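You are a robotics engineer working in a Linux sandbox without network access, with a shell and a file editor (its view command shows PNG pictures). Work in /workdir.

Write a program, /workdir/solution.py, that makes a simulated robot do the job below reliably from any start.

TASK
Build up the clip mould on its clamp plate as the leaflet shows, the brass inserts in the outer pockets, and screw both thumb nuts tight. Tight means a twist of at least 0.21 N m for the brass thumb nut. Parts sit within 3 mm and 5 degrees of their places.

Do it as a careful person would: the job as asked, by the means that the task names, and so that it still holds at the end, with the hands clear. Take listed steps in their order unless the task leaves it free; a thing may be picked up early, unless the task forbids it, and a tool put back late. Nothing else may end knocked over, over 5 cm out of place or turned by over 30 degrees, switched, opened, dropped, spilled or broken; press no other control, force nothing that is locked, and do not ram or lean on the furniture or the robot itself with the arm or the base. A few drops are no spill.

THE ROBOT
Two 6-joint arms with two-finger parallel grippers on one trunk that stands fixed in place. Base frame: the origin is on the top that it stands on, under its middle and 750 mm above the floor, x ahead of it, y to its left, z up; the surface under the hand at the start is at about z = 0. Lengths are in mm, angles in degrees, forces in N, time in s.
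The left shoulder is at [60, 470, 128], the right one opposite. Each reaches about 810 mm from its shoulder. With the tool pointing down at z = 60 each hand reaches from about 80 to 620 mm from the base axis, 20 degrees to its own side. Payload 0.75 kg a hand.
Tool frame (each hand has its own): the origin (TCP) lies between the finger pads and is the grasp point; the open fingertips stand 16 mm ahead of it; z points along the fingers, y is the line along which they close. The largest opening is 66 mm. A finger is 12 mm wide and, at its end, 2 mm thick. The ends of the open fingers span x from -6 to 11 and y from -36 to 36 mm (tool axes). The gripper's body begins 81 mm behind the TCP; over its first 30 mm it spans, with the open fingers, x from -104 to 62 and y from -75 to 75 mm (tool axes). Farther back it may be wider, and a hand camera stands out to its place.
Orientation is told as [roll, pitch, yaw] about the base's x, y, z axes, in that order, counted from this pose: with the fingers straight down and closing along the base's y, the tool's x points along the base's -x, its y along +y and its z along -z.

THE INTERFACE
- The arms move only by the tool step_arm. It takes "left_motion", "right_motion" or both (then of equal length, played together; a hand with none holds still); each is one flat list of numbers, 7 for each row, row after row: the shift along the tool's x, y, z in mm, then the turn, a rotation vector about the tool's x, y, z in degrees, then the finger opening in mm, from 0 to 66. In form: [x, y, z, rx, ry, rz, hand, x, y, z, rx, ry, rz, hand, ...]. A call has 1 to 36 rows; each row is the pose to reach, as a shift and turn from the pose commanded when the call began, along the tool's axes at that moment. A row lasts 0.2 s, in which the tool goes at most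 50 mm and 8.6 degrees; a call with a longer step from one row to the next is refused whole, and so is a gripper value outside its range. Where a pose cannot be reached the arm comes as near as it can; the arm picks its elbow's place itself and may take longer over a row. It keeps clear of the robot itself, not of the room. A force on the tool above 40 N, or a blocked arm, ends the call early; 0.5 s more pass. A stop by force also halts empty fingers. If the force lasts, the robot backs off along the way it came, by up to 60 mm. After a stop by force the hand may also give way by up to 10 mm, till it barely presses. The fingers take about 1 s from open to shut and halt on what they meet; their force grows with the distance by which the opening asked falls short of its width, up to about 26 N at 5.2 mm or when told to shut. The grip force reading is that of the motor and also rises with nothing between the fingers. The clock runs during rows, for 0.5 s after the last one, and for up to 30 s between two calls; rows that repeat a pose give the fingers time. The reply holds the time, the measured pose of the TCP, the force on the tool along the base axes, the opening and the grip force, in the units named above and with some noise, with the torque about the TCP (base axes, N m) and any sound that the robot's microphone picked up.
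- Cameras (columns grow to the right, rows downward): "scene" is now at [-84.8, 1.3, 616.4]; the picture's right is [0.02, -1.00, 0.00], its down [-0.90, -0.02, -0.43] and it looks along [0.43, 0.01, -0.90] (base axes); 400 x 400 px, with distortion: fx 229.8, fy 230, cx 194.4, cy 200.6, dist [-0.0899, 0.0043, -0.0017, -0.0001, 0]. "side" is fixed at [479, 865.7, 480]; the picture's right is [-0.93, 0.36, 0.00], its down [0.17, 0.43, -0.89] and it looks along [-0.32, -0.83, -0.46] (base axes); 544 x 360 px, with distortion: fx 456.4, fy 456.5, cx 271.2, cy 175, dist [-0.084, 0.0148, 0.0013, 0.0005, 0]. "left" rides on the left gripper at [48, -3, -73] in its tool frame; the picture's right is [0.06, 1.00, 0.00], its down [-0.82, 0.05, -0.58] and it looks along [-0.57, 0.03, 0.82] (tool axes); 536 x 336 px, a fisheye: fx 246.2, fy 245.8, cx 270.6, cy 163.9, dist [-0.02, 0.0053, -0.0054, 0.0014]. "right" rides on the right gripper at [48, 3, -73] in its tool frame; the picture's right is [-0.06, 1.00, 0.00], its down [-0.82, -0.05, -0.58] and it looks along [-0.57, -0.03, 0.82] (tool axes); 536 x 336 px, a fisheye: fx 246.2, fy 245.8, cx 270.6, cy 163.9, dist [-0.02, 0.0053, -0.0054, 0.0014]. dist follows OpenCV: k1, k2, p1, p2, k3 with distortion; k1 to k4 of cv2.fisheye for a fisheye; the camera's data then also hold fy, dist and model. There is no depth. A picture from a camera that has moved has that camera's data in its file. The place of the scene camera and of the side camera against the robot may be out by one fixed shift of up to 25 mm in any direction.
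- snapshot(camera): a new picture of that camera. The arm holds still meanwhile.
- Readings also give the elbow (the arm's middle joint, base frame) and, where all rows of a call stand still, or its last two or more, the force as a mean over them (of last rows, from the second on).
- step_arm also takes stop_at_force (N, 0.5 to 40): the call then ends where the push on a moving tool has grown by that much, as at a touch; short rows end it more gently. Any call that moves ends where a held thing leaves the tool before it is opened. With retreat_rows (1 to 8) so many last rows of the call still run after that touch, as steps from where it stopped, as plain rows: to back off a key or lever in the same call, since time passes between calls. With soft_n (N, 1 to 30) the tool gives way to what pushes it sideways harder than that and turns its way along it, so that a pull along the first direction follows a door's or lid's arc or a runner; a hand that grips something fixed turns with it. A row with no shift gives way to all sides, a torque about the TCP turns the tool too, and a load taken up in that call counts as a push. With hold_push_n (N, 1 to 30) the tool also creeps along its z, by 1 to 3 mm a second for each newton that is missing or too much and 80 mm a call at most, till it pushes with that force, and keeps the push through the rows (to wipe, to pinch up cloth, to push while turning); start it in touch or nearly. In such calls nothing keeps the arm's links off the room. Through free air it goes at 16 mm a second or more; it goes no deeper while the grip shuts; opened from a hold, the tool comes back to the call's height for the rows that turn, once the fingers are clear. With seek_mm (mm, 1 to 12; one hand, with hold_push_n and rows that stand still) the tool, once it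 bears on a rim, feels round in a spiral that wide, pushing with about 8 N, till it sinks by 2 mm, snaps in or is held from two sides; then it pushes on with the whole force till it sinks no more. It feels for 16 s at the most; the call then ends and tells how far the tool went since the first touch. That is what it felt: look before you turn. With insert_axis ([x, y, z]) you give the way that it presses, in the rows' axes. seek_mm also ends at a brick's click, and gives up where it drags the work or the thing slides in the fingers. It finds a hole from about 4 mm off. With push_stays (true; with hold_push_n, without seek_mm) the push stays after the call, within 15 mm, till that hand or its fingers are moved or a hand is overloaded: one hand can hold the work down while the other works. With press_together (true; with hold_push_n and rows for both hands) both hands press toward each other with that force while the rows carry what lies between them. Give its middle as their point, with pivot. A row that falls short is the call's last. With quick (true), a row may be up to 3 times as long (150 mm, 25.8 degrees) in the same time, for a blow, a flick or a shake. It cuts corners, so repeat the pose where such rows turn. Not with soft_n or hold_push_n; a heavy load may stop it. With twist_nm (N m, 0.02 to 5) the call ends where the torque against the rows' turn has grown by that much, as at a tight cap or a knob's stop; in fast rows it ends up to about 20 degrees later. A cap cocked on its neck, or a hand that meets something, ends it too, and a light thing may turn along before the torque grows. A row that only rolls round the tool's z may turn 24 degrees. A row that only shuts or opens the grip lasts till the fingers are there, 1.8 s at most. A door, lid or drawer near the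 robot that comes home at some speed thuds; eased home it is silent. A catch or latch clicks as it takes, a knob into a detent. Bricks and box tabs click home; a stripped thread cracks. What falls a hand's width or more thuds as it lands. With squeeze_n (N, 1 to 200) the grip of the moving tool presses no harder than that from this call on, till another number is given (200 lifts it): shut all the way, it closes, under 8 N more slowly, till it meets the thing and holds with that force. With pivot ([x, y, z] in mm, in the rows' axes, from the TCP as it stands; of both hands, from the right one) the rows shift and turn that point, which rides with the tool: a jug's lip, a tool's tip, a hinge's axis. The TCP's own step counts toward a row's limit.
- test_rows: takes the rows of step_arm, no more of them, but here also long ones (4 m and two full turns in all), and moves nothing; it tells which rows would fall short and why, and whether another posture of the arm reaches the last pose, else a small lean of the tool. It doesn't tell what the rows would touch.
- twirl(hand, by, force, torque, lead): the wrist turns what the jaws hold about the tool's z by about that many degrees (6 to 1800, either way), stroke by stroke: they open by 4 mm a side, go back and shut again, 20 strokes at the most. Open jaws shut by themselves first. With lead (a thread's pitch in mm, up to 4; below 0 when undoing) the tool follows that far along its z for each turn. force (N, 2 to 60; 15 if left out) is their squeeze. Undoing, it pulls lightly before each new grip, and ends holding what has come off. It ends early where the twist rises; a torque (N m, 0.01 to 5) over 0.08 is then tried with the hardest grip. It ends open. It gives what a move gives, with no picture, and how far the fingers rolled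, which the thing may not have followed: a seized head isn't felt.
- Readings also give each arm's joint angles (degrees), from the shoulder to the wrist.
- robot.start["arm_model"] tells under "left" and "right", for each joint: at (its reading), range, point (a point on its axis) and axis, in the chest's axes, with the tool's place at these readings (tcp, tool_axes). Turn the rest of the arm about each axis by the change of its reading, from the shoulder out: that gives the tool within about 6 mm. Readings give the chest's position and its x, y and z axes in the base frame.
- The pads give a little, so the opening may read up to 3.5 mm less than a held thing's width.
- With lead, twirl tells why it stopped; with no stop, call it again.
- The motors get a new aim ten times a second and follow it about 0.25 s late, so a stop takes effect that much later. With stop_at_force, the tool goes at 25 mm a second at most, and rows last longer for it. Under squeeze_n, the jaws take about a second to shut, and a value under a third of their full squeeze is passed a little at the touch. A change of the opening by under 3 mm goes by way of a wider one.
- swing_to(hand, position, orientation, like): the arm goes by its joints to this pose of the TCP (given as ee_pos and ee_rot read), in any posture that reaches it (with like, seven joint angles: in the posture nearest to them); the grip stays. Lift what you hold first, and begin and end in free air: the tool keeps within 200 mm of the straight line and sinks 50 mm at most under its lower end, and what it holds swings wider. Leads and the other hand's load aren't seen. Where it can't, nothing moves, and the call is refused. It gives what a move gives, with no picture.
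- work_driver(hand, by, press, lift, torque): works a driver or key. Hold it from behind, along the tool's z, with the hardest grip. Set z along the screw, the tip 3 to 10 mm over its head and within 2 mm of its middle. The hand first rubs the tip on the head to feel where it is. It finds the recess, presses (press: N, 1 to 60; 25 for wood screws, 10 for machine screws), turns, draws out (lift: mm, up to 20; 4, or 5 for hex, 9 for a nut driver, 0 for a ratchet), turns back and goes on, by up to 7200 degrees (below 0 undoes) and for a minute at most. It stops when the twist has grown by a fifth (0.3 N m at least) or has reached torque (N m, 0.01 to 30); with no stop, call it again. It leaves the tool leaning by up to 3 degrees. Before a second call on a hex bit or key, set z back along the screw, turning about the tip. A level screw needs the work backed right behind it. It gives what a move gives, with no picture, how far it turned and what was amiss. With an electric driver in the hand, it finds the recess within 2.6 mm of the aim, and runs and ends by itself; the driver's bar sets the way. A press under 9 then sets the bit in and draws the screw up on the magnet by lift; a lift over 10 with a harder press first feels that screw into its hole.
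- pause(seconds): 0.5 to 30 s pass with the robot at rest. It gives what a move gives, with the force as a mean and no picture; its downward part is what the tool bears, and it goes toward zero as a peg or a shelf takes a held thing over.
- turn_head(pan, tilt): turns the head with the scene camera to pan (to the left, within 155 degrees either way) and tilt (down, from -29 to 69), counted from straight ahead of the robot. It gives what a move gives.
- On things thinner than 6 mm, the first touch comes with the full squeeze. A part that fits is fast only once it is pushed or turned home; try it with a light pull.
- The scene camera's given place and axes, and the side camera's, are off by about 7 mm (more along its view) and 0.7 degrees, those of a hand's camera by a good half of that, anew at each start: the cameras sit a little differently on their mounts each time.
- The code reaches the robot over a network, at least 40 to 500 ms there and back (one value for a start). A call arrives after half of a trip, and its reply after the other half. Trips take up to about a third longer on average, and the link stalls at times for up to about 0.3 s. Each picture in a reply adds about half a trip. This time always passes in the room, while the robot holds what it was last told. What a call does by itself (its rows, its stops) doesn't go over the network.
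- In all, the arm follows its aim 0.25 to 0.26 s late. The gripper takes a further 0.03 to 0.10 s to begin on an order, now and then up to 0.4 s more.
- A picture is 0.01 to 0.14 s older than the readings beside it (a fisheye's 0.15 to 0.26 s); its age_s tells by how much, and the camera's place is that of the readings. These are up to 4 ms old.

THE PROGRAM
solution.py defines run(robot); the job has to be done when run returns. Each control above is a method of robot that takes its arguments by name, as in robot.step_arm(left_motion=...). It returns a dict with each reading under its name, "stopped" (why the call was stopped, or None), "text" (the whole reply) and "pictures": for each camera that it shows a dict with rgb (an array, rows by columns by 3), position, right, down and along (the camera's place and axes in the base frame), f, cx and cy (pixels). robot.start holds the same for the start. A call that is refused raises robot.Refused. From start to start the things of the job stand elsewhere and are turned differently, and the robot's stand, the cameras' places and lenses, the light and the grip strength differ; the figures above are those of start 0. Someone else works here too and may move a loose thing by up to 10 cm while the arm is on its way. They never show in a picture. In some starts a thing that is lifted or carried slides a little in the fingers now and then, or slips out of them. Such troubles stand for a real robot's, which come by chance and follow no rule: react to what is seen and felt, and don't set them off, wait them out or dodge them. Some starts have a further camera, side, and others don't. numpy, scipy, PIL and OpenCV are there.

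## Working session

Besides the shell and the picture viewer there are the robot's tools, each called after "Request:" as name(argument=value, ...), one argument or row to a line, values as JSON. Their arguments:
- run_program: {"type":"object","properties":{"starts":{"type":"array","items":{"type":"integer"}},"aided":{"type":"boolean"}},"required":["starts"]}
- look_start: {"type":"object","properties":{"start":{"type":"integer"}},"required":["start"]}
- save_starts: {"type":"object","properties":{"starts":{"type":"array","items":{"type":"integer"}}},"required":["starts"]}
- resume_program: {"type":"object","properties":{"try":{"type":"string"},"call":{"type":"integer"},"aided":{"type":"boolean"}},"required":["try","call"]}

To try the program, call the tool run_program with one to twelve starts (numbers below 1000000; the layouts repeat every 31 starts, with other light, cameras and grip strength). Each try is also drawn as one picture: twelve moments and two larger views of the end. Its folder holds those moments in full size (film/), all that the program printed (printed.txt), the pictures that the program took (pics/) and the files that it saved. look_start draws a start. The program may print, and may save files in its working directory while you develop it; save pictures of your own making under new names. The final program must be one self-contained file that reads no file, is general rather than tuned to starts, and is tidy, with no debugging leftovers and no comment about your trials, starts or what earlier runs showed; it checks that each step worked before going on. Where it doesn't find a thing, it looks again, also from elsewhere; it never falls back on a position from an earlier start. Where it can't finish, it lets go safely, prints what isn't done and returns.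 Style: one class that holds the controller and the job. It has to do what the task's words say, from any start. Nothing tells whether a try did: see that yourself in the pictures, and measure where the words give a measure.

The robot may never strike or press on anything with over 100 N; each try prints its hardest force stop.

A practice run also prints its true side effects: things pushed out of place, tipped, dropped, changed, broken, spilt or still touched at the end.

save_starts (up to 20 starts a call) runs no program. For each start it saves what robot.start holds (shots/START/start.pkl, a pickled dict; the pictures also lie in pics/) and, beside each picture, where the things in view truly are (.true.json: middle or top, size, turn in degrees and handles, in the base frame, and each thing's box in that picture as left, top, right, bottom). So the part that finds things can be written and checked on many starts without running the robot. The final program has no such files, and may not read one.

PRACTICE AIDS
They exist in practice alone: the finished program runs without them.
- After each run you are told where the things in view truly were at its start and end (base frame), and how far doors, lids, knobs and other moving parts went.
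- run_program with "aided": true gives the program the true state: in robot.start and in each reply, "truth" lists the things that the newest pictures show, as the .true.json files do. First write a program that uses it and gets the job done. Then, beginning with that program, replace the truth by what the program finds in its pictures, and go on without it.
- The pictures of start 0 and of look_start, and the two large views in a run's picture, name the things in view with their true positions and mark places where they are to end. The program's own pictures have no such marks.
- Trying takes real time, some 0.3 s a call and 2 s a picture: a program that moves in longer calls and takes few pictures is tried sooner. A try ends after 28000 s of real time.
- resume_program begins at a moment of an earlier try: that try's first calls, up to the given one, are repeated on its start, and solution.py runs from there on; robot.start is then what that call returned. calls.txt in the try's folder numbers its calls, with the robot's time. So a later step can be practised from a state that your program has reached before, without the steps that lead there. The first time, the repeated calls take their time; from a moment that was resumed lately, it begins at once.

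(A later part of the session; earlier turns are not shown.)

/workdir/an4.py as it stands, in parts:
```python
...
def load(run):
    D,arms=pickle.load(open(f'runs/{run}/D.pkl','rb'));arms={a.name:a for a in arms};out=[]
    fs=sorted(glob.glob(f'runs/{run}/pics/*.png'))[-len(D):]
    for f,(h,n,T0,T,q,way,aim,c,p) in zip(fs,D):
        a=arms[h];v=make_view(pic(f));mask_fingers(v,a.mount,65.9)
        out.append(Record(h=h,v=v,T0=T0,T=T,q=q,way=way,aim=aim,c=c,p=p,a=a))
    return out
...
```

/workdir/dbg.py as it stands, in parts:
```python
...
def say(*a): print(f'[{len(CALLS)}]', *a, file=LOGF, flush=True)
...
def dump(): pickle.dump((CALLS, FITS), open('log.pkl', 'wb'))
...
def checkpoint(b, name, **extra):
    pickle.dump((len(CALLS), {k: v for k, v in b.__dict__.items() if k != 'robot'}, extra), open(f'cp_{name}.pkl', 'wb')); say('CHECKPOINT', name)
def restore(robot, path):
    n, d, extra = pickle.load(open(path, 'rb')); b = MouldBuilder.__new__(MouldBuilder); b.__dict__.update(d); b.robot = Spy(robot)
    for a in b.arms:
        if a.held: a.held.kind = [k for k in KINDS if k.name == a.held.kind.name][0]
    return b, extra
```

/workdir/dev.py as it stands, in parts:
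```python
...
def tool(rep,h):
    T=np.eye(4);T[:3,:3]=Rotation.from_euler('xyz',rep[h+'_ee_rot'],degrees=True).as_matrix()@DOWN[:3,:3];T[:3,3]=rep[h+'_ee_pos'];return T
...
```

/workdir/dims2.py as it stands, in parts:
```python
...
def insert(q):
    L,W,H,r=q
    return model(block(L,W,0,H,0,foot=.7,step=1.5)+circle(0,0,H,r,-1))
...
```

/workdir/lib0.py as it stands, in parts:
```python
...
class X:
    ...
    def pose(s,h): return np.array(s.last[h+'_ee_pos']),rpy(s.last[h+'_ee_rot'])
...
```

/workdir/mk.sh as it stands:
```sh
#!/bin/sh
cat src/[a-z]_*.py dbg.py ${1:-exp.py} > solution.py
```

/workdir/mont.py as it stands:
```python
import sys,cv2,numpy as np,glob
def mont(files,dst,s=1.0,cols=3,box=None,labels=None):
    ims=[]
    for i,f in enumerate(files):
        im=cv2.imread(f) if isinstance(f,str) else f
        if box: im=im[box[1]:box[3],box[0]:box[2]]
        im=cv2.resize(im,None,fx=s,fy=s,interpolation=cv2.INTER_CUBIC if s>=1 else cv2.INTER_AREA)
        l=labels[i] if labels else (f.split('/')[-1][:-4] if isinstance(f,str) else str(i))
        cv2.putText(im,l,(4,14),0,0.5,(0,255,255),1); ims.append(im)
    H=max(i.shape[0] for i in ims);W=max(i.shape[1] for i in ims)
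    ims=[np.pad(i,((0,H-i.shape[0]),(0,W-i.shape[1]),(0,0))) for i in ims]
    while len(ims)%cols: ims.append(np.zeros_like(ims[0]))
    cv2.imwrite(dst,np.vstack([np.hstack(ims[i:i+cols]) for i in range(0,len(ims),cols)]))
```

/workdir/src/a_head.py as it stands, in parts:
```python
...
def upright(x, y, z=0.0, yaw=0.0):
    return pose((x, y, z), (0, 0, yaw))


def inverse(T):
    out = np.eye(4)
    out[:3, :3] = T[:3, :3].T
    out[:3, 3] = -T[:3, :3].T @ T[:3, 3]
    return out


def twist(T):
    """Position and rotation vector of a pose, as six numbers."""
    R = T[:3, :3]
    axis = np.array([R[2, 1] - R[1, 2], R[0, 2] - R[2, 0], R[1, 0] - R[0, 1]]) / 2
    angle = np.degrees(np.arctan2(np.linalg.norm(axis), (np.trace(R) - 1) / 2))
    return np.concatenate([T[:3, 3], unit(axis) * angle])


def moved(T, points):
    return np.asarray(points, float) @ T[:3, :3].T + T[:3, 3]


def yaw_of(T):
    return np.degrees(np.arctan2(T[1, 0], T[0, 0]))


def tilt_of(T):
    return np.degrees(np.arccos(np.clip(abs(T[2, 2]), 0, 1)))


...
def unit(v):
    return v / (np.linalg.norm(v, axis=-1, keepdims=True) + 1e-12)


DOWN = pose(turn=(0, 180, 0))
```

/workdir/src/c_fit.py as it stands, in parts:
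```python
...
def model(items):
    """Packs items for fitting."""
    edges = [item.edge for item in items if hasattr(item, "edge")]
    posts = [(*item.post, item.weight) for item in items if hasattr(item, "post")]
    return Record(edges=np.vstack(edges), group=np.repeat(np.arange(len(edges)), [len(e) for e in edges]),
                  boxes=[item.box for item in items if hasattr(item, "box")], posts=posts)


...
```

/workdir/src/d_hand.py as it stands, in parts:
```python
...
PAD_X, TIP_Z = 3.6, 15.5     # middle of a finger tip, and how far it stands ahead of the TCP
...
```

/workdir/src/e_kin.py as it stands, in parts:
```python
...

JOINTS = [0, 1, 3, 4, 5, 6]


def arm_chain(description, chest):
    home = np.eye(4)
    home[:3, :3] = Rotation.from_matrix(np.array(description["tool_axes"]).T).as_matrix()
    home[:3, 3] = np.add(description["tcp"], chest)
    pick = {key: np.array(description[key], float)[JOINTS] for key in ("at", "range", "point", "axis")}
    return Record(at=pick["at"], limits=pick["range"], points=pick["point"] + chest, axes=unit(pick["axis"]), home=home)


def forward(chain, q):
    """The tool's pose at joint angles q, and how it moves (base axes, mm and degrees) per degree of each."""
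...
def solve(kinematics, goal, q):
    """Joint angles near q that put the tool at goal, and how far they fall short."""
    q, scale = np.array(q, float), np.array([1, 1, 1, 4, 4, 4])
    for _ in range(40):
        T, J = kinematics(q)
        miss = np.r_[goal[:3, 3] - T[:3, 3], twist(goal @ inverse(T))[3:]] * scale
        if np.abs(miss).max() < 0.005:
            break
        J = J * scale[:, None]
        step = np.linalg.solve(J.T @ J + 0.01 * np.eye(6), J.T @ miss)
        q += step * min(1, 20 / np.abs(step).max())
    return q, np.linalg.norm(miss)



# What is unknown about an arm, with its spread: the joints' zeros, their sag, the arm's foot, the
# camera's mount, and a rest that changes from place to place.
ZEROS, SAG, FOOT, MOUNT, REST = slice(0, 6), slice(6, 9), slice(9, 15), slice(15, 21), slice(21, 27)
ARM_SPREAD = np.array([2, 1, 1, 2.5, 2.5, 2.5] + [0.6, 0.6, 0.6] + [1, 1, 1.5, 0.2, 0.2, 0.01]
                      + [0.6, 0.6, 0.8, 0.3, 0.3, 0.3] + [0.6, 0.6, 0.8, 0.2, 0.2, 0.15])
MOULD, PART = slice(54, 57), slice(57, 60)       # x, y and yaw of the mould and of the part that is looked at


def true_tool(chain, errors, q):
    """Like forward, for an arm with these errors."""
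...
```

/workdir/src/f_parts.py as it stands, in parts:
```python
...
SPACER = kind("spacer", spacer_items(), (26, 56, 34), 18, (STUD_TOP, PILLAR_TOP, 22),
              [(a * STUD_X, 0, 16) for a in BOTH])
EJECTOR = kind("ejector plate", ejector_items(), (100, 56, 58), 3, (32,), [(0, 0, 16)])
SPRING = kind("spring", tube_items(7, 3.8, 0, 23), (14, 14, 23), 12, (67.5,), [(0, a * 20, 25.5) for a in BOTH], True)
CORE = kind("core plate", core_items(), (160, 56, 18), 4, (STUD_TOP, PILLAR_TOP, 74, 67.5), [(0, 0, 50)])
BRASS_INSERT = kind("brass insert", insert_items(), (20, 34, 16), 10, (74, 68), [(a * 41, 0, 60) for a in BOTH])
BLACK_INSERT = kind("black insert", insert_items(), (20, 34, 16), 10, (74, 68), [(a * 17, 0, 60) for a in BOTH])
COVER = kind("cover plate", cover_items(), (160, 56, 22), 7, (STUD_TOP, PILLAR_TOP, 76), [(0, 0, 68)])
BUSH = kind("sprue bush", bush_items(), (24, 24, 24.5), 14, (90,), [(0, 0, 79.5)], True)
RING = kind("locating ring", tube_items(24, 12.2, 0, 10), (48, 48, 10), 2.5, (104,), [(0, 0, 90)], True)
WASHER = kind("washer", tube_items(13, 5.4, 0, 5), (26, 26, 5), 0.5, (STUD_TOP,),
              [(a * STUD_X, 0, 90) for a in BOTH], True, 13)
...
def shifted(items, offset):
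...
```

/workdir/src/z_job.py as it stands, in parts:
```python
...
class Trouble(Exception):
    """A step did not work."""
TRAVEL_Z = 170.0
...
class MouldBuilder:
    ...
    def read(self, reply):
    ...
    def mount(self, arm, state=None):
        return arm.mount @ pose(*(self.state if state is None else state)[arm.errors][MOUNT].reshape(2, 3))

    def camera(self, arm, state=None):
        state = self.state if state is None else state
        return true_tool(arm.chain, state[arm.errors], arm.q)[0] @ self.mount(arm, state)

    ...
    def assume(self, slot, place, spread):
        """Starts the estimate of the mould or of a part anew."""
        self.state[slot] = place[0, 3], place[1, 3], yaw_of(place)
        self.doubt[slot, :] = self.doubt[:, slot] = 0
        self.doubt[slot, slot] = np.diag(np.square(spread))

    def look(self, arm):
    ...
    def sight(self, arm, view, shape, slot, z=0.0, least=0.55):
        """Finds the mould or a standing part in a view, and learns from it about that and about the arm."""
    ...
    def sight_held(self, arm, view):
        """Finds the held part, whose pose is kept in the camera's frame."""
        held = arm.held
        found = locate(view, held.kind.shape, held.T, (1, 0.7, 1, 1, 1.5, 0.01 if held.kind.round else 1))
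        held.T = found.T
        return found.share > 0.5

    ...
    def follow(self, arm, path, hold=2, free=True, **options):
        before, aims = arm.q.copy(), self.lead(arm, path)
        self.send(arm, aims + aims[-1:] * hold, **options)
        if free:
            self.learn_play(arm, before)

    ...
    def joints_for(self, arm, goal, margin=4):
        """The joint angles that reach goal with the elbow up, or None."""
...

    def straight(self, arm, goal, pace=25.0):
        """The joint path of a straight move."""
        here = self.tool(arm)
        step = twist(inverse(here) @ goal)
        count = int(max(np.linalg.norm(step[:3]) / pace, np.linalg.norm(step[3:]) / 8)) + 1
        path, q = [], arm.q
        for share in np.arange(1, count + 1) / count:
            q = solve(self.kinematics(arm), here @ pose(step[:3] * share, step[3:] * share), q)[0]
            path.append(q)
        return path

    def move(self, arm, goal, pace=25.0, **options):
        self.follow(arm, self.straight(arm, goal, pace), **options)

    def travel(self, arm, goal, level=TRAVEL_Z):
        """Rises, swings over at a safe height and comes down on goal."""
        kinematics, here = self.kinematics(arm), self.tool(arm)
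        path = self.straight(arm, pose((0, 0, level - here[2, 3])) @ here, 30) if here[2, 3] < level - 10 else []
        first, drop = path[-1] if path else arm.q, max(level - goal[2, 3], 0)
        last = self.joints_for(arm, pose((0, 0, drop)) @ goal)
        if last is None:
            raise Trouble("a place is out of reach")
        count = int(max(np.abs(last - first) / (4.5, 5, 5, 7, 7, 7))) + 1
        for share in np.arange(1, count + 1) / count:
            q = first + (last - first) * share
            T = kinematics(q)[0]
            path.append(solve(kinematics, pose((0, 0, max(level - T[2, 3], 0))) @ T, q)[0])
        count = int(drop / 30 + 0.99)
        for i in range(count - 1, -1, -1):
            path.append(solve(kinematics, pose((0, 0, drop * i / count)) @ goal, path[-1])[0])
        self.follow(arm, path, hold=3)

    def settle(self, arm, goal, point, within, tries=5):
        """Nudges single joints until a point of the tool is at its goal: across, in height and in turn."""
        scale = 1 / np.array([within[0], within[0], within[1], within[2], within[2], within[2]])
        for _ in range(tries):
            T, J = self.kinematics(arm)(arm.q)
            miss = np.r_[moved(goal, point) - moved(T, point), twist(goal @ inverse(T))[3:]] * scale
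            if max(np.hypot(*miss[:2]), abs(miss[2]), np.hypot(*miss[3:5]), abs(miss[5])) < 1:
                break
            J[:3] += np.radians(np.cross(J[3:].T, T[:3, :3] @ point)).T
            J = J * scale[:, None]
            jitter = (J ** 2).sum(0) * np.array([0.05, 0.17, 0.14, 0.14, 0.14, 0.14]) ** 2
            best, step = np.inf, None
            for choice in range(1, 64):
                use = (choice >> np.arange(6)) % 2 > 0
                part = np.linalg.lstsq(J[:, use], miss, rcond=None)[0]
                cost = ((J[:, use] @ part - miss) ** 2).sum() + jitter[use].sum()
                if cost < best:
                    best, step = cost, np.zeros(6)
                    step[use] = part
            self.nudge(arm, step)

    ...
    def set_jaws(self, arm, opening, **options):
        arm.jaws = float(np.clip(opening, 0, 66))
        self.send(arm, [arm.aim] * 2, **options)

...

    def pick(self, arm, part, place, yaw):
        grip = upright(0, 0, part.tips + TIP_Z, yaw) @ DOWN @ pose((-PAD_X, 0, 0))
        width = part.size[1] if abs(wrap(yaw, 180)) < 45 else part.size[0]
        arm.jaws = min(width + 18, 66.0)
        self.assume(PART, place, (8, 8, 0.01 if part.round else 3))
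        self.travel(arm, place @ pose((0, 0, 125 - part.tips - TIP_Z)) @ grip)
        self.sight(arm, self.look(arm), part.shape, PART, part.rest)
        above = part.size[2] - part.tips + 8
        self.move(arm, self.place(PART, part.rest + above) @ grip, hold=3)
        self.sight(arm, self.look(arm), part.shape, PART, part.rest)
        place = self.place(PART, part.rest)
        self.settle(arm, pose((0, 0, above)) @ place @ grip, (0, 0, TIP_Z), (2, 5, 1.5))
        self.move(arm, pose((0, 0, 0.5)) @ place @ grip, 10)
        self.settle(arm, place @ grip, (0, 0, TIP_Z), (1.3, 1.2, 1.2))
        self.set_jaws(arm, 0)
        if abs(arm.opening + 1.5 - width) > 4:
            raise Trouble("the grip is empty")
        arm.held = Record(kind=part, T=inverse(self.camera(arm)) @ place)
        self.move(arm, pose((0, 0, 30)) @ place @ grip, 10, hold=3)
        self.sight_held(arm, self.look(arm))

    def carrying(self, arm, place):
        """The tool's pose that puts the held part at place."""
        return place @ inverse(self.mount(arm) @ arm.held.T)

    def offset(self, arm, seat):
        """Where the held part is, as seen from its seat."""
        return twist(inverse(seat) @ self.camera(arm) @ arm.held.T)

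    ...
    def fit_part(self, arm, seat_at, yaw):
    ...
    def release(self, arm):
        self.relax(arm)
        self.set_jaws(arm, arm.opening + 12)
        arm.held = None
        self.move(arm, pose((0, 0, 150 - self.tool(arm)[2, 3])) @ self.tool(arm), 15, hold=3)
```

View /workdir/start0/pics/000_scene.png

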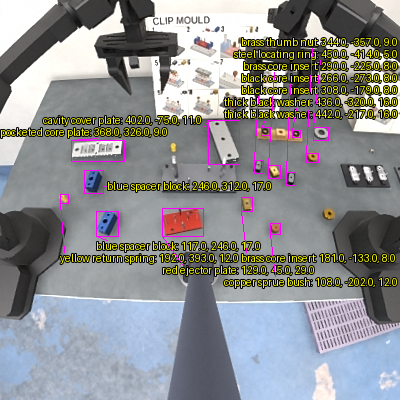

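```bash
cd /workdir; cat dev.py ov.py; cat runs/011_start0/dbg.txt; ls runs runs/005_start0/pics | head -100; python -c "
import json
d=json.load(open('shots/0/pics/000_scene.true.json'))
for t in d['things']: print(t)
"
```

```text
import sys,glob,json,pickle,os
def _load():
    src=''.join(open(f).read() for f in sorted(glob.glob('/workdir/src/[a-y]_*.py')))
    exec(compile(src,'all','exec'),globals())
_load()
from mont import mont
def pic(f):
    d=json.load(open(f[:-4]+'.json')); d['rgb']=cv2.imread(f)[...,::-1]; return d
def draw(view,items,s=3,box=None,gamma=0.8):
    im=(255*(view.rgb[...,::-1]/255.)**gamma).astype(np.uint8)
    im=im.copy(); im[view.clear==0]=(im[view.clear==0]*0.75+np.array([30,0,0])).astype(np.uint8)
    im=cv2.resize(im,None,fx=s,fy=s,interpolation=cv2.INTER_CUBIC); allp=[]
    for k,(sh,T,oth) in enumerate(items):
        o=outline(view,sh,T,oth); allp.append(o.pixels)
        for p,w in zip(o.pixels,o.weight):
            cv2.circle(im,tuple(int(round(x*16)) for x in (p+.5)*s-.5),16,[(0,255,0),(255,0,255),(255,255,0),(0,128,255)][k%4] if w>0.29 else (0,0,255),-1,cv2.LINE_AA,4)
    if box=='auto':
        p=np.vstack(allp)
        if len(p)==0: return im
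        lo=np.maximum(p.min(0)-12,0);hi=p.max(0)+12; box=[*lo,*hi]
    if box is not None: im=im[int(box[1]*s):int(box[3]*s),int(box[0]*s):int(box[2]*s)]
    return im
np.set_printoptions(precision=2,suppress=True,linewidth=170)
def tool(rep,h):
    T=np.eye(4);T[:3,:3]=Rotation.from_euler('xyz',rep[h+'_ee_rot'],degrees=True).as_matrix()@DOWN[:3,:3];T[:3,3]=rep[h+'_ee_pos'];return T
def calib(d,h):
    v=make_view(d['pictures'][h]);C=inverse(tool(d,h))@v.T
    r=locate(v,finger_model(d[h+'_opening']),inverse(C),(4,4,4,.25,.25,.25))
    return C,inverse(r.T)
def refine(build,q,data,sig,reaches=(4,3,2,2,2),names=None):
    """data: list of [view,T]; joint dims+poses"""
    q=np.array(q,float);q0=q.copy();n=len(q)
    for reach in reaches:
        rows=[];rs=[]
        m=build(q);ms=[]
        for k in range(n):
            d=q.copy();d[k]+=1e-4;ms.append(build(d))
        for i,(v,T) in enumerate(data):
            o=outline(v,m,T);wh,me=edge_candidates(v,o,reach)
            vote=me/(1+(wh/(reach/3))**2)**2;p=vote.argmax(1);wh=wh[np.arange(len(p)),p];w=np.sqrt(vote.max(1)*o.weight)
            J=np.zeros((len(p),n+6*len(data)))
            for k in range(n):
                o2=outline(v,ms[k],T)
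                if len(o2.pixels)==len(o.pixels): J[:,k]=np.clip(((o2.pixels-o.pixels)*o.normal).sum(1)/1e-4,-20,20)
            J[:,n+6*i:n+6*i+6]=pixel_jacobian(v,o,T)
            rows.append(J*w[:,None]);rs.append(wh*w)
        J=np.vstack(rows)/.4;r=np.concatenate(rs)/.4
        S=np.r_[1/np.array(sig,float)**2,np.full(6*len(data),.02)]
        H=J.T@J+np.diag(S);x=np.linalg.solve(H,J.T@r-S*np.r_[q-q0,np.zeros(6*len(data))])
        q=q+x[:n]
        for i,d in enumerate(data): y=x[n+6*i:n+6*i+6];d[1]=d[1]@pose(y[:3],y[3:])
    sd=np.sqrt(np.diag(np.linalg.inv(H)))[:n]
    print('  '.join(f'{a}={b:.2f}({c:.2f})' for a,b,c in zip(names.split(),q,sd)),'rms',r.std()*.4)
    return q
# overlay fits: python ov.py RUN [from to] [scale]
import sys,pickle,glob,cv2,numpy as np
from mont import mont
run=glob.glob(f'/workdir/runs/{sys.argv[1]}*')[0]
CALLS,FITS=pickle.load(open(run+'/log.pkl','rb'))
sel=[int(x) for x in sys.argv[2].split(',')] if len(sys.argv)>2 and sys.argv[2]!='all' else None
s=float(sys.argv[3]) if len(sys.argv)>3 else 1.5
box=[int(x) for x in sys.argv[4].split(',')] if len(sys.argv)>4 else (90,0,450,260)
cols=int(sys.argv[5]) if len(sys.argv)>5 else 3
fs={int(f.split('/')[-1].split('_')[0]):f for f in glob.glob(run+'/pics/*.png')}
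snaps=[i+1 for i,c in enumerate(CALLS) if c[0]=='snapshot'];keys=sorted(k for k in fs if k>0)[-len(snaps):]
ims=[];lab=[]
for n,k in zip(snaps,keys):
    if sel and not (n in sel if len(sel)!=2 else sel[0]<=n<=sel[1]): continue
    im=cv2.imread(fs[k]);im=(255*(im/255.)**.8).astype(np.uint8);im=cv2.resize(im,None,fx=s,fy=s,interpolation=cv2.INTER_CUBIC)
    for j,f in enumerate([f for f in FITS if f[0]==n]):
        for p,w in zip(f[1],f[2]): cv2.circle(im,tuple(int(round(x*16)) for x in (p+.5)*s-.5),10,[(0,255,0),(255,0,255),(255,255,0),(0,128,255)][j%4],-1,cv2.LINE_AA,4)
    ims.append(im[int(box[1]*s):int(box[3]*s),int(box[0]*s):int(box[2]*s)].copy());lab.append(str(n))
mont(ims,'/workdir/v/a.png',1,cols,labels=lab)
[0]   fit 104 moved [ 0.51  5.71 -3.48  0.23  0.01  0.1 ] share 0.99 n 103 rms 0.22 stray 2.0 sd [0.09 0.08 0.21 0.15 0.19 0.14]
[0]   fit 104 moved [-0.79  2.51  5.82  0.17  0.08 -0.08] share 0.99 n 103 rms 0.16 stray 1.8 sd [0.09 0.08 0.23 0.15 0.19 0.13]
[3]   fit 710 moved [-4.23  6.17  2.    1.15  0.41 -1.25] share 0.85 n 231 rms 0.30 stray 0.8 sd [0.16 0.18 0.42 0.22 0.24 0.12]
[3] True [ 0.31  0.22  0.09 -0.97 -1.07 -0.68  0.01  0.    0.   -0.   -0.02 -0.13 -0.01 -0.    0.  ] [266.25   1.47  89.48]
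[5]   fit 710 moved [-1.19 -3.58 -0.54 -0.58  0.11  0.14] share 0.88 n 294 rms 0.33 stray 1.5 sd [0.16 0.11 0.31 0.15 0.17 0.06]
[5] True [ 0.2   0.25  0.01 -0.7  -0.68 -1.28  0.08 -0.01 -0.01 -0.01 -0.01 -0.18 -0.01 -0.    0.  ] [266.72   0.52  90.1 ]
[7]   fit 710 moved [ 0.15  0.45 -0.14 -0.01 -0.35  0.09] share 0.85 n 261 rms 0.33 stray 1.1 sd [0.1  0.13 0.19 0.15 0.12 0.08]
[7] True [ 0.25  0.26 -0.04 -0.74 -0.5  -0.99  0.11 -0.02 -0.03 -0.    0.   -0.24 -0.02 -0.02  0.  ] [266.17  -0.06  89.91]
[11]   fit 710 moved [-8.47 -5.48 -3.24 -2.67  0.17  1.06] share 0.89 n 235 rms 0.33 stray 1.7 sd [0.16 0.18 0.42 0.21 0.22 0.12]
[11] True [-1.61 -0.49 -0.06  2.42  1.62 -1.55 -0.03 -0.01 -0.    0.05  0.09  0.1  -0.03  0.02  0.  ] [264.67   0.07  90.32]
[13]   fit 710 moved [ 1.58 -1.65  0.13 -0.58 -0.39 -0.02] share 0.89 n 296 rms 0.34 stray 1.3 sd [0.15 0.1  0.27 0.13 0.13 0.06]
[13] True [-1.67 -0.47 -0.03  2.78  1.7  -1.42 -0.15  0.02  0.    0.05  0.11 -0.02 -0.05  0.05  0.  ] [264.1    0.22  90.49]
[15]   fit 710 moved [ 0.14 -1.18  0.65 -0.14  0.09  0.03] share 0.87 n 281 rms 0.35 stray 1.1 sd [0.1  0.13 0.19 0.14 0.12 0.08]
[15] True [-1.56 -0.54  0.18  2.74  1.61 -1.29 -0.03  0.06  0.06  0.06  0.1   0.16 -0.07  0.09  0.  ] [263.73   0.4   90.56]
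[17] CHECKPOINT cal
[17] ===== spacer 1
[19]   fit 231 moved [-1.72  4.53 -0.86  0.01 -0.02  0.73] share 1.00 n 127 rms 0.25 stray 0.7 sd [0.23 0.24 0.67 0.39 0.29 0.35]
[21]   fit 231 moved [ 0.54 -0.89  0.78 -0.07  0.12  0.07] share 0.91 n 126 rms 0.34 stray 1.4 sd [0.14 0.17 0.24 0.31 0.22 0.22]
[25]   fit 231 moved [ 0.27  0.33  0.18 -0.12  0.29  0.08] share 0.87 n 100 rms 0.39 stray 0.6 sd [0.14 0.2  0.21 0.39 0.24 0.28]
[25] open 55.9 held [ 3.61  0.5  -1.47 -0.22 -0.42  0.03]
[27]   fit 231 moved [ 0.06  0.04  0.16 -0.1   0.03  0.04] share 0.93 n 107 rms 0.35 stray 0.2 sd [0.14 0.19 0.2  0.38 0.23 0.26]
[27]   fit 710 moved [ 0.12 -0.19 -0.04 -0.13 -0.13  0.02] share 0.88 n 205 rms 0.35 stray 0.6 sd [0.15 0.12 0.28 0.16 0.19 0.07]
[27] seen [  0.8    0.08 104.51  -0.17  -0.62   0.3 ]
[29]   fit 231 moved [0.   0.02 0.01 0.03 0.   0.02] share 0.92 n 106 rms 0.34 stray 0.0 sd [0.14 0.19 0.2  0.38 0.23 0.27]
[29]   fit 710 moved [ 0.23  0.02 -0.11 -0.06 -0.14 -0.  ] share 0.89 n 210 rms 0.38 stray 0.8 sd [0.14 0.12 0.26 0.15 0.17 0.06]
[29] seen [-0.01  0.07 98.27  0.06 -0.   -0.09]
[32] settled [ 0.1   0.09 98.41  0.06  0.01 -0.09]
[33] at 96.3 [-0.68 -0.45 92.06  0.2  -0.06  0.32]
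[35] at 71.5 [-0.1   0.03 65.68  0.01  0.11  0.02]
[37] at 6.0 [ 0.45 -0.43  1.34 -0.14  0.25  0.27]
[38] down [ 0.23 -0.43 -0.41 -0.11  0.17 -0.04]
[39]   fit 231 moved [ 0.06  0.06 -0.1   0.06 -0.24  0.07] share 0.74 n 85 rms 0.35 stray 0.2 sd [0.17 0.2  0.22 0.41 0.29 0.3 ]
[39]   fit 710 moved [ 0.72 -1.07  0.72 -0.3   0.13  0.15] share 0.80 n 168 rms 0.44 stray 2.2 sd [0.09 0.09 0.17 0.09 0.11 0.06]
[39] seen [-0.4   0.44 -1.02  0.13 -0.22 -0.1 ]
[39] RESULT spacer True
[43]   fit 941 moved [-0.03  0.67 -0.33 -0.09 -0.15 -0.03] share 0.88 n 378 rms 0.39 stray 1.4 sd [0.13 0.09 0.24 0.11 0.1  0.05]
[43] CHECKPOINT spacer1
[43] ===== spacer 0
[45]   fit 231 moved [-2.97  2.21 -0.84  0.01 -0.08  0.31] share 1.00 n 128 rms 0.26 stray 0.8 sd [0.22 0.19 0.62 0.29 0.27 0.35]
[47]   fit 231 moved [ 0.34 -0.2  -0.09  0.03 -0.05  0.04] share 0.91 n 125 rms 0.40 stray 0.6 sd [0.14 0.15 0.25 0.26 0.22 0.21]
[51]   fit 231 moved [ 0.05 -0.19  0.19  0.15  0.12  0.08] share 0.86 n 101 rms 0.35 stray 0.4 sd [0.14 0.2  0.21 0.39 0.24 0.27]
[51] open 55.9 held [ 3.31  0.57 -0.04  0.41  0.01 -0.09]
runs:
003_start9
004_start0
005_start0
006_start0
006_start1
006_start8
007_start0
007_start8
008_start0
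009_start0
010_start31
010_start62
010_start93
011_start0

runs/005_start0/pics:
000_left.json
000_left.png
000_right.json
000_right.png
000_scene.json
000_scene.png
000_side.json
000_side.png
004_left.json
004_left.png
008_left.json
008_left.png
011_left.json
011_left.png
015_left.json
015_left.png
018_left.json
018_left.png
022_left.json
022_left.png
025_left.json
025_left.png
029_left.json
029_left.png
032_left.json
032_left.png
036_left.json
036_left.png
039_left.json
039_left.png
043_left.json
043_left.png
046_left.json
046_left.png
050_left.json
050_left.png
053_left.json
053_left.png
058_left.json
058_left.png
061_left.json
061_left.png
065_left.json
065_left.png
068_left.json
068_left.png
072_left.json
072_left.png
075_left.json
075_left.png
082_right.json
082_right.png
086_right.json
086_right.png
089_right.json
089_right.png
095_right.json
095_right.png
101_right.json
101_right.png
105_right.json
105_right.png
111_right.json
111_right.png
114_right.json
114_right.png
120_right.json
120_right.png
124_right.json
124_right.png
127_right.json
127_right.png
133_right.json
133_right.png
137_right.json
137_right.png
140_right.json
140_right.png
144_right.json
144_right.png
149_right.json
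149_right.png
153_right.json
{'name': 'blue spacer block', 'centre': [246.0, 312.0, 17.0], 'size': [26.0, 56.0, 34.0], 'yaw': 83.0, 'tilt': 0, 'foot_top_z': [0.0, 34.0], 'box': [84, 170, 103, 193]}
{'name': 'yellow return spring', 'centre': [374.0, 81.0, 12.0], 'size': [14.0, 14.0, 23.0], 'yaw': 87.0, 'tilt': 0, 'foot_top_z': [0.0, 23.0]}
{'name': 'thick black washer', 'centre': [442.0, -217.0, 16.0], 'size': [26.0, 26.0, 5.0], 'yaw': -94.0, 'tilt': 0, 'foot_top_z': [13.0, 18.0], 'box': [261, 127, 269, 135]}
{'name': 'blue spacer block', 'centre': [117.0, 246.0, 17.0], 'size': [26.0, 56.0, 34.0], 'yaw': 73.0, 'tilt': 0, 'foot_top_z': [0.0, 34.0], 'box': [96, 211, 118, 236]}
{'name': 'yellow return spring', 'centre': [192.0, 393.0, 12.0], 'size': [14.0, 14.0, 23.0], 'yaw': -96.0, 'tilt': 0, 'foot_top_z': [0.0, 23.0], 'box': [60, 194, 68, 203]}
{'name': 'thick black washer', 'centre': [436.0, -320.0, 16.0], 'size': [26.0, 26.0, 5.0], 'yaw': -94.0, 'tilt': 0, 'foot_top_z': [13.0, 18.0], 'box': [292, 130, 300, 137]}
{'name': 'red ejector plate', 'centre': [129.0, 45.0, 29.0], 'size': [100.0, 56.0, 58.0], 'yaw': 103.0, 'tilt': 0, 'foot_top_z': [0.0, 58.0], 'box': [162, 208, 203, 236]}
{'name': 'pocketed core plate', 'centre': [368.0, 326.0, 9.0], 'size': [160.0, 56.0, 18.0], 'yaw': -86.0, 'tilt': 0, 'foot_top_z': [0.0, 18.0], 'box': [71, 140, 124, 161]}
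{'name': 'brass core insert', 'centre': [181.0, -133.0, 8.0], 'size': [20.0, 34.0, 16.0], 'yaw': -84.0, 'tilt': 0, 'foot_top_z': [0.0, 16.0], 'box': [241, 197, 252, 211]}
{'name': 'black core insert', 'centre': [308.0, -179.0, 8.0], 'size': [20.0, 34.0, 16.0], 'yaw': -106.0, 'tilt': 0, 'foot_top_z': [0.0, 16.0], 'box': [254, 160, 263, 173]}
{'name': 'black core insert', 'centre': [266.0, -273.0, 8.0], 'size': [20.0, 34.0, 16.0], 'yaw': -105.0, 'tilt': 0, 'foot_top_z': [0.0, 16.0], 'box': [286, 172, 295, 185]}
{'name': 'brass core insert', 'centre': [290.0, -225.0, 8.0], 'size': [20.0, 34.0, 16.0], 'yaw': -70.0, 'tilt': 0, 'foot_top_z': [0.0, 16.0], 'box': [268, 165, 280, 178]}
{'name': 'cavity cover plate', 'centre': [402.0, -75.0, 11.0], 'size': [160.0, 56.0, 22.0], 'yaw': -166.0, 'tilt': 0, 'foot_top_z': [0.0, 22.0], 'box': [208, 120, 239, 164]}
{'name': 'copper sprue bush', 'centre': [108.0, -202.0, 12.0], 'size': [24.0, 24.0, 24.0], 'yaw': -5.0, 'tilt': 0, 'foot_top_z': [0.0, 25.0], 'box': [270, 223, 280, 234]}
{'name': 'steel locating ring', 'centre': [450.0, -414.0, 5.0], 'size': [48.0, 48.0, 10.0], 'yaw': 18.0, 'tilt': 0, 'foot_top_z': [0.0, 10.0], 'box': [313, 127, 328, 140]}
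{'name': 'brass thumb nut', 'centre': [344.0, -357.0, 9.0], 'size': [30.0, 30.0, 17.0], 'yaw': -36.0, 'tilt': 0, 'foot_top_z': [0.0, 17.0], 'box': [306, 153, 318, 162]}
```

```bash
cd /workdir; mkdir -p old; mv an*.py click.py dims*.py exp_head.py fing*.py geo.py lib0.py stats*.py old/; python - <<'E'
import re
s=open('src/z_job.py').read()

s=s.replace('''    def straight(self, arm, goal, pace=25.0):
        """The joint path of a straight move."""
        here = self.tool(arm)
        step = twist(inverse(here) @ goal)
        count = int(max(np.linalg.norm(step[:3]) / pace, np.linalg.norm(step[3:]) / 8)) + 1
        path, q = [], arm.q
        for share in np.arange(1, count + 1) / count:
            q = solve(self.kinematics(arm), here @ pose(step[:3] * share, step[3:] * share), q)[0]
            path.append(q)
        return path
''','''    def straight(self, arm, goal, pace=25.0, q=None):
        """The joint path of a straight move, from q or from where the arm is."""
        kinematics, path = self.kinematics(arm), [arm.q if q is None else q]
        here = kinematics(path[0])[0]
        step = twist(inverse(here) @ goal)
        count = int(max(np.linalg.norm(step[:3]) / pace, np.linalg.norm(step[3:]) / 8)) + 1
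        for share in np.arange(1, count + 1) / count:
            T = leaned(arm.chain, here @ pose(step[:3] * share, step[3:] * share), LONGEST_REACH)
            path.append(solve(kinematics, T, path[-1])[0])
        return path[1:]
''')
a=s.index('    def travel(');b=s.index('    def settle(')
s=s[:a]+'''    def travel(self, arm, goal, level=TRAVEL_Z):
        """Rises, swings over at a safe height and comes down on goal."""
        def raised(T):
            return leaned(arm.chain, pose((0, 0, max(level - T[2, 3], 0))) @ T)
        kinematics, here, goal = self.kinematics(arm), self.tool(arm), leaned(arm.chain, goal)
        path = self.straight(arm, raised(here), 30) if here[2, 3] < level - 10 else []
        first, last = path[-1] if path else arm.q, self.joints_for(arm, raised(goal))
        if last is None:
            raise Trouble("a place is out of reach")
        count = int(max(np.abs(last - first) / (4.5, 5, 5, 7, 7, 7))) + 1
        for share in np.arange(1, count + 1) / count:
            q = first + (last - first) * share
            path.append(solve(kinematics, raised(kinematics(q)[0]), q)[0])
        if goal[2, 3] < level:
            path += self.straight(arm, goal, 30, last)
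        self.follow(arm, path, hold=3)

'''+s[b:]
a=s.index('    def pick(');b=s.index('    def carrying(')
s=s[:a]+'''    def pick(self, arm, part, place, grip):
        width = part.size[1] if abs(grip[1, 1]) > 0.7 or part.round else part.size[0]
        arm.jaws = min(width + 18, 66.0)
        self.assume(PART, place, (8, 8, 0.01 if part.round else 3))
        self.travel(arm, pose((0, 0, 125 - grip[2, 3] - part.rest)) @ place @ grip)
        self.sight(arm, self.look(arm), part.shape, PART, part.rest)
        above = pose((0, 0, part.size[2] - part.tips + 8))
        self.move(arm, above @ self.place(PART, part.rest) @ grip, hold=3)
        self.sight(arm, self.look(arm), part.shape, PART, part.rest)
        place = self.place(PART, part.rest)
        self.settle(arm, leaned(arm.chain, above @ place @ grip, LONGEST_REACH), (0, 0, TIP_Z), (2, 5, 1.5))
        self.move(arm, pose((0, 0, 0.5)) @ place @ grip, 10)
        self.settle(arm, place @ grip, (0, 0, TIP_Z), (1.3, 1.2, 1.2))
        say('gripping at', twist(inverse(place @ grip) @ self.tool(arm)))
        self.set_jaws(arm, 0)
        if abs(arm.opening + 1.5 - width) > 4:
            raise Trouble("the grip is empty")
        arm.held = Record(kind=part, T=inverse(self.camera(arm)) @ place)
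        self.move(arm, pose((0, 0, 30)) @ place @ grip, 10, hold=3)
        self.sight_held(arm, self.look(arm))

    def set_down(self, arm, place):
        self.travel(arm, self.carrying(arm, pose((0, 0, 60)) @ place))
        self.sight_held(arm, self.look(arm))
        self.move(arm, self.carrying(arm, pose((0, 0, 6)) @ place), 12)
        self.settle(arm, self.carrying(arm, pose((0, 0, 6)) @ place), (0, 0, TIP_Z), (3, 3, 1))
        self.move(arm, self.carrying(arm, pose((0, 0, -3)) @ place), 3, free=False)
        say('set down', self.offset(arm, place))
        place = self.camera(arm) @ arm.held.T
        self.release(arm)
        return upright(*place[:2, 3], 0, yaw_of(place))

'''+s[b:]
s=s.replace("self.move(arm, pose((0, 0, 150 - self.tool(arm)[2, 3])) @ self.tool(arm), 15, hold=3)","self.move(arm, pose((0, 0, max(150 - self.tool(arm)[2, 3], 40))) @ self.tool(arm), 15, hold=3)")
open('src/z_job.py','w').write(s)

s=open('src/e_kin.py').read()
s=s.replace('''    return q, np.linalg.norm(miss)

''','''    return q, np.linalg.norm(miss)


def leaned(chain, T, reach=EASY_REACH):
    """The tool's pose T, leaned outward about the finger tips as far as it takes to bring the wrist within reach."""
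    wrist, tips = moved(inverse(chain.home), chain.points[4]), moved(T, (0, 0, TIP_Z))
    axis = unit(np.cross(tips - chain.points[1], (0, 0, 1)))
    for angle in np.arange(0, 45, 0.25):
        out = pose(tips, axis * angle) @ pose(-tips) @ T
        if np.linalg.norm(moved(out, wrist) - chain.points[1]) < reach:
            break
    return out
''')
s=s.replace("JOINTS = [0, 1, 3, 4, 5, 6]\n","JOINTS = [0, 1, 3, 4, 5, 6]\nEASY_REACH, LONGEST_REACH = 588.0, 596.0        # from shoulder to wrist\n")
open('src/e_kin.py','w').write(s)
E
python - <<'E'
import sys; sys.path.insert(0,'/workdir')
from dev import *
st=pickle.load(open('shots/0/start.pkl','rb'))
for h in ('left','right'):
    c=arm_chain(st['arm_model'][h],st['chest position']); print(c.points,c.axes,c.at, moved(inverse(c.home),c.points[4]), np.linalg.norm(c.points[2]-c.points[1]),np.linalg.norm(c.points[4]-c.points[2]))
    for e in (2,10,20,30,40):
        q=c.at.copy();q[2]=e;T=forward(c,q)[0];print(e,np.linalg.norm(moved(T,moved(inverse(c.home),c.points[4]))-c.points[1]))
E
```

```text
[[ 60.  469.9  80. ]
 [ 60.  469.9 128. ]
 [161.3 338.4 384.9]
 [279.4 185.  435.2]
 [338.5 108.3 460.4]
 [337.7 109.4 355.7]] [[ 0.    0.   -1.  ]
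 [ 0.79  0.61  0.  ]
 [ 0.79  0.61  0.  ]
 [-0.59  0.77 -0.25]
 [ 0.79  0.61  0.  ]
 [ 0.01 -0.01  1.  ]] [ 52.4   21.65  53.77  -0.02 105.32  52.36] [  -0.14   -0.   -199.72] 305.8619786766573 300.07682349691714
2 603.9827089188553
10 605.9049947986708
20 604.1573819837319
30 597.8121916098372
40 586.9177281535207
[[  60.  -470.1   80. ]
 [  60.  -470.1  128. ]
 [ 129.9 -385.4  413.5]
 [ 255.5 -233.2  445.5]
 [ 318.3 -157.   461.6]
 [ 317.4 -158.   356.8]] [[ 0.    0.    1.  ]
 [-0.77  0.64  0.  ]
 [-0.77  0.64  0.  ]
 [ 0.63  0.76  0.16]
 [-0.77  0.64  0.  ]
 [-0.01 -0.01 -1.  ]] [50.47  9.8  70.98  0.07 99.94 50.34] [  -0.06    0.1  -199.82] 305.8927099490931 299.95788037656223
2 603.8792996961173
10 605.8147207237354
20 604.0841575749221
30 597.7565965010332
40 586.8802084928091
```

```bash
cd /workdir; cat > exp.py <<'E'
def calibrate(b):
    L,R=b.arms
    b.assume(MOULD,upright(266,0,0,90),(8,8,2))
    for a,o in ((R,L),(L,R)):
        b.travel(o,pose((250,o.side*420,260))@DOWN)
        for x,y,z,yaw in ((230,0,240,0),(266,60*a.side,170,-90*a.side),(310,30*a.side,140,180-20*a.side)):
            b.travel(a,upright(x,y,z,yaw)@DOWN);v=b.look(a);say(b.sight(a,v,model(b.built),MOULD),b.state[a.errors][:15],b.state[MOULD])
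    b.travel(L,pose((250,420,260))@DOWN)
def grips(b,arm,part,place,options,dx=0):
    out=[]
    for y in options:
        g=upright(0,0,part.tips+TIP_Z,y)@DOWN@pose((-PAD_X+dx,0,0))
        g=inverse(place)@leaned(arm.chain,place@g)
        q=b.joints_for(arm,place@g)
        if q is not None and tilt_of(g)<8: out.append((abs(q[5]),y,g))
    return [o[2] for o in sorted(out,key=lambda o:o[0])]
def seat_yaw(b,arm,part,k,g,options):
    c=[]
    for y in options:
        T=b.place(MOULD)@upright(*part.seats[k][:2],part.catches[0]+12,y)@g
        q=b.joints_for(arm,T)
        if q is not None and np.allclose(T,leaned(arm.chain,T,594)): c.append((abs(q[5]),y))
    return min(c)[1] if c else None
def park(b,arm):
    o=b.arms[arm is b.arms[0]]
    if abs(b.tool(o)[1,3])<400 or b.tool(o)[2,3]<200: b.travel(o,pose((250,o.side*420,260))@DOWN)
def do(b,arm,part,xyyaw,k,yaws=(0,180),syaws=(0,180),dx=0):
    park(b,arm)
    place=upright(xyyaw[0],xyyaw[1],part.rest,xyyaw[2]);g=grips(b,arm,part,place,yaws,dx)[0]
    say('=====',part.name,k,arm.name);b.pick(arm,part,place,g);say('open',arm.opening,'held',twist(b.mount(arm)@arm.held.T@g))
    sy=seat_yaw(b,arm,part,k,g,syaws)
    if sy is None:
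        p=b.set_down(arm,upright(150,-50,0,0));rest=part.rest;part.rest=0
        try: return do(b,b.arms[arm is b.arms[0]],part,(p[0,3],p[1,3],yaw_of(p)),k,yaws,syaws,dx)
        finally: part.rest=rest
    ok=b.fit_part(arm,part.seats[k],sy);say('RESULT',part.name,ok)
    if not ok: raise Trouble('stuck')
    b.release(arm);b.built=b.built+shifted(part.items,part.seats[k])
    v=b.look(arm);b.sight(arm,v,model(b.built),MOULD)
    checkpoint(b,f'{part.name.split()[0]}{k}')
def steps(b):
    L,R=b.arms
    return [(L,SPACER,(246,312,83),1),(L,SPACER,(117,246,73),0),(L,EJECTOR,(129,45,103),0,(0,180),(0,180),-4),(L,SPRING,(374,81,0),0,(0,),(90,-90)),(L,SPRING,(192,393,0),1,(0,),(90,-90)),
    (L,CORE,(368,326,-86),0),(R,BRASS_INSERT,(181,-133,-84),0),(R,BRASS_INSERT,(290,-225,-70),1),(R,BLACK_INSERT,(308,-179,-106),0),(R,BLACK_INSERT,(266,-273,-105),1),
    (R,COVER,(402,-75,-166),0),(R,BUSH,(108,-202,0),0),(R,RING,(450,-414,0),0),(R,WASHER,(442,-217,-4),0,(0,180),(0,180)),(R,WASHER,(436,-320,-4),1,(0,180),(0,180))]
def run(robot):
    b,_=restore(robot,'/workdir/runs/011_start0/cp_spacer1.pkl')
    try:
        for s in steps(b)[1:]: do(b,*s)
    except Trouble as t: print('trouble',t)
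    finally: dump()
E
./mk.sh; grep -n . runs/011_start0/calls.txt | sed -n 40,46p | cut -c1-150
```

```text
40:40 102.6 s step_arm
41:41 103.8 s step_arm
42:42 106.4 s step_arm
43:43 106.4 s snapshot
44:44 110.8 s step_arm
45:45 110.9 s snapshot
46:46 112.8 s step_arm
```

Request:
resume_program(
  try="011_start0",
  call=43,
)

```text
start 0: the program ran to its end; ended at 439 s after 206 calls; force stops 0; side effects: mould core3 is still touched; picture: runs/012_start0/film.png
truly, at the start (base frame, mm): blue spacer block middle [246.0, 312.0, 17.0], turned 83.0 degrees; yellow return spring middle [374.0, 81.0, 12.0], turned 87.0 degrees; thick black washer middle [442.0, -217.0, 16.0], turned -94.0 degrees; blue spacer block middle [117.0, 246.0, 17.0], turned 73.0 degrees; yellow return spring middle [192.0, 393.0, 12.0], turned -96.0 degrees; thick black washer middle [436.0, -320.0, 16.0], turned -94.0 degrees; red ejector plate middle [129.0, 45.0, 29.0], turned 103.0 degrees; pocketed core plate middle [368.0, 326.0, 9.0], turned -86.0 degrees; brass core insert middle [181.0, -133.0, 8.0], turned -84.0 degrees; black core insert middle [308.0, -179.0, 8.0], turned -106.0 degrees; black core insert middle [266.0, -273.0, 8.0], turned -105.0 degrees; brass core insert middle [290.0, -225.0, 8.0], turned -70.0 degrees; cavity cover plate middle [402.0, -75.0, 11.0], turned -166.0 degrees; copper sprue bush middle [108.0, -202.0, 12.0], turned -5.0 degrees; steel locating ring middle [450.0, -414.0, 5.0], turned 18.0 degrees; brass thumb nut middle [344.0, -357.0, 9.0], turned -36.0 degrees
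truly, at the end (base frame, mm): blue spacer block middle [265.0, 66.0, 33.0], turned 90.0 degrees; yellow return spring middle [284.0, 0.0, 38.0], turned 87.0 degrees; thick black washer middle [442.0, -217.0, 16.0], turned -94.0 degrees; blue spacer block middle [265.0, -66.0, 33.0], turned 90.0 degrees; yellow return spring middle [245.0, 1.0, 38.0], turned -112.0 degrees; thick black washer middle [436.0, -320.0, 16.0], turned -94.0 degrees; red ejector plate middle [265.0, 0.0, 45.0], turned 90.0 degrees; pocketed core plate middle [265.0, 0.0, 59.0], turned -90.0 degrees; brass core insert middle [265.0, -41.0, 68.0], turned -90.0 degrees; black core insert middle [308.0, -179.0, 8.0], turned -106.0 degrees; black core insert middle [266.0, -273.0, 8.0], turned -105.0 degrees; brass core insert middle [267.0, 39.0, 82.0], turned -90.0 degrees; cavity cover plate middle [402.0, -75.0, 11.0], turned -166.0 degrees; copper sprue bush middle [108.0, -202.0, 12.0], turned -5.0 degrees; steel locating ring middle [450.0, -414.0, 5.0], turned 18.0 degrees; brass thumb nut middle [344.0, -357.0, 9.0], turned -36.0 degrees
trouble stuck
```

```bash
cd /workdir; grep -v "  fit" runs/012_start0/dbg.txt
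```

```text
[0] ===== spacer 0 left
[5] gripping at [-0.12 -0.15 -0.37 -0.3  -0.21  0.14]
[8] open 55.9 held [ 0.17  0.62 -0.25  0.49 -0.14 -0.15]
[12] set down [ 0.33  0.61  0.07  0.17 -0.13  0.35]
[17] ===== spacer 0 right
[24] gripping at [-0.99  0.23 -1.18 -0.2  -0.27  0.41]
[27] open 55.9 held [ 0.58  0.42 -1.06  0.6   0.25 -0.17]
[29] seen [  1.     1.67 106.31   0.54  -0.08   0.25]
[31] seen [  0.32   0.56 100.03   0.49  -0.11   0.15]
[35] settled [-0.42  0.22 99.81  0.3   0.21 -0.13]
[36] at 96.3 [ 1.07 -0.98 95.13 -0.13 -0.23  0.15]
[37]   stirred 1.5 [-0.62 -1.06 90.59  0.2   0.27  0.31]
[39] at 71.5 [ 0.88  0.1  67.71 -0.01  0.03  0.36]
[41] at 6.000000000000002 [ 1.09  0.3   2.42 -0.06 -0.43  0.26]
[42] down [ 1.06  0.06 -1.12 -0.01 -0.32  0.24]
[43] seen [ 0.5  -0.22 -1.14  0.2  -0.14  0.18]
[43] RESULT spacer True
[47] CHECKPOINT spacer0
[48] ===== ejector plate 0 left
[53] gripping at [-0.3   0.42 -0.11 -0.11  0.11 -0.3 ]
[56] open 55.6 held [ 0.72  0.27  0.07 -0.11 -0.5   0.2 ]
[58] seen [-0.1   0.84 53.35  0.   -0.05  0.11]
[60] seen [-0.06  0.6  19.72  0.39  0.39 -0.2 ]
[60] settled [-0.06  0.6  19.72  0.39  0.39 -0.2 ]
[61] at 16.0 [ 0.26  0.55 11.53  0.32  0.04 -0.13]
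[62] down [-0.26 -0.01  0.5   0.1   0.27 -0.  ]
[63] seen [-0.12  0.22  0.72  0.01  0.33  0.01]
[63] RESULT ejector plate True
[67] CHECKPOINT ejector0
[67] ===== spring 0 left
[74] gripping at [-0.2   0.29 -0.62  0.14 -0.   -0.04]
[77] open 13.0 held [ 0.27  0.18 -0.26  0.03 -0.35  0.02]
[79] seen [-0.08 -0.53 52.84 -0.09  0.13 -0.12]
[81] seen [-0.03  1.26 44.82  0.02  0.12 -0.15]
[83] settled [ 0.28 -0.46 44.66 -0.32 -0.17 -0.15]
[84] at 42.0 [ 1.   -0.1  39.98 -0.42 -0.34 -0.05]
[85] down [ 0.22 -0.26  0.4  -0.35 -0.29  0.11]
[86] seen [ 0.1  -0.39  0.37 -0.21 -0.45  0.05]
[86] RESULT spring True
[90] CHECKPOINT spring0
[90] ===== spring 1 left
[95] NOTE left hand out of reach, approached as far as the arm can row 2 (row 2: the arm would meet the robot's body; short by 10.0 mm and 0.0 degrees)
[96] NOTE left hand out of reach, approached as far as the arm can row 1 (row 1: the arm would meet the robot's body; short by 6.0 mm and 0.0 degrees)
[100] gripping at [  1.28   0.67 -10.35   0.03  -0.06   0.18]
[103] open 12.2 held [-3.26  0.28  9.11  0.07  1.86 -0.18]
[105] seen [-0.48 -7.71 39.97  0.26 -0.51 -0.41]
[107] seen [-0.45 -0.35 39.02  1.01  0.6  -0.19]
[112] settled [-0.61  0.58 39.35  1.15  0.63  0.22]
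[113] at 42.0 [-0.8   0.79 31.76  0.87  0.47  0.08]
[114] down [ 0.63  2.   -1.38  0.27 -0.26  0.19]
[115] seen [ 0.54  1.57 -1.03  0.16  0.99  0.26]
[115] RESULT spring True
[119] CHECKPOINT spring1
[119] ===== core plate 0 left
[127] gripping at [ 0.88 -0.27 -0.39 -0.45 -0.26  0.28]
[130] open 55.9 held [-1.32  0.08  0.43  0.19 -0.05 -0.2 ]
[132] seen [   5.24 -114.68   59.18    1.05    1.61    0.29]
[135] seen [ 1.28  0.81 65.7  -0.2  -0.15  0.13]
[140] settled [-0.49  0.41 65.89 -0.17  0.23  0.09]
[141] at 62.3 [ 0.04  0.53 59.16 -0.09  0.03  0.1 ]
[143] at 37.5 [-0.6   0.39 35.56  0.02 -0.17  0.09]
[144]   stirred 1.5 [-0.56 -0.13 31.67 -0.3  -0.23 -0.29]
[145] at 24.0 [-0.55  0.34 21.5  -0.15 -0.32  0.1 ]
[146] at 17.5 [-0.39  0.24 15.6  -0.09 -0.59  0.09]
[147]   stirred 1.5 [-0.43 -0.1  11.9  -0.22 -0.44 -0.17]
[148] down [-0.3   0.04  0.74  0.11 -0.99  0.17]
[149] seen [ 0.07  0.17  1.58  0.28 -0.53  0.1 ]
[149] RESULT core plate True
[153] CHECKPOINT core0
[154] ===== brass insert 0 right
[162] gripping at [ 0.21 -0.21 -0.2  -0.06 -0.04 -0.  ]
[165] open 33.8 held [-0.16  0.16 -0.78  0.05 -1.32  0.23]
[167] seen [ 0.13 -0.37 22.55 -0.52 -0.41 -0.05]
[169] seen [ 0.16 -0.23 15.96 -0.29 -0.38 -0.15]
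[174] settled [-0.51 -0.44 18.73  0.12  0.26  0.08]
[175] at 14.0 [ 0.56 -0.28  9.97  0.14 -0.01  0.01]
[176] at 8.0 [ 0.79 -0.81  6.94 -0.01  0.03 -0.03]
[177]   stirred 1.5 [-0.08 -0.59  3.91 -0.01  0.23 -0.29]
[178] down [-0.08 -0.1  -0.81  0.13  0.08 -0.19]
[179] seen [-0.44  0.   -0.83  0.02 -1.31 -0.35]
[179] RESULT brass insert True
[183] CHECKPOINT brass0
[183] ===== brass insert 1 right
[188] gripping at [ 0.81 -0.67 -0.49  0.06 -0.05  0.11]
[191] open 33.8 held [-0.32  0.11  0.3  -0.14 -1.33 -0.02]
[193] seen [-2.86  0.84 20.73  0.16 -0.48 -0.22]
[195] seen [ 1.14 -1.26  8.75 -0.35 -1.55 -0.1 ]
[200] settled [-0.09 -1.1  14.39 -0.15 -0.21 -0.01]
[201] at 14.0 [-0.27 -0.01 11.38 -0.11 -0.08 -0.01]
[202] at 8.0 [-1.33  0.83  7.09  0.15  0.25  0.01]
[203]   stirred 1.5 [0.15 0.49 6.65 0.11 0.16 0.12]
[204]   stirred 2.5 [ 0.77  0.94 11.15  0.05  0.24  0.01]
[205]   stirred 3.5 [ 0.52  2.6  13.05  0.33  0.52 -0.21]
[206] seen [ 0.44  2.72 12.9   0.28  0.72 -0.26]
[206] RESULT brass insert False
```

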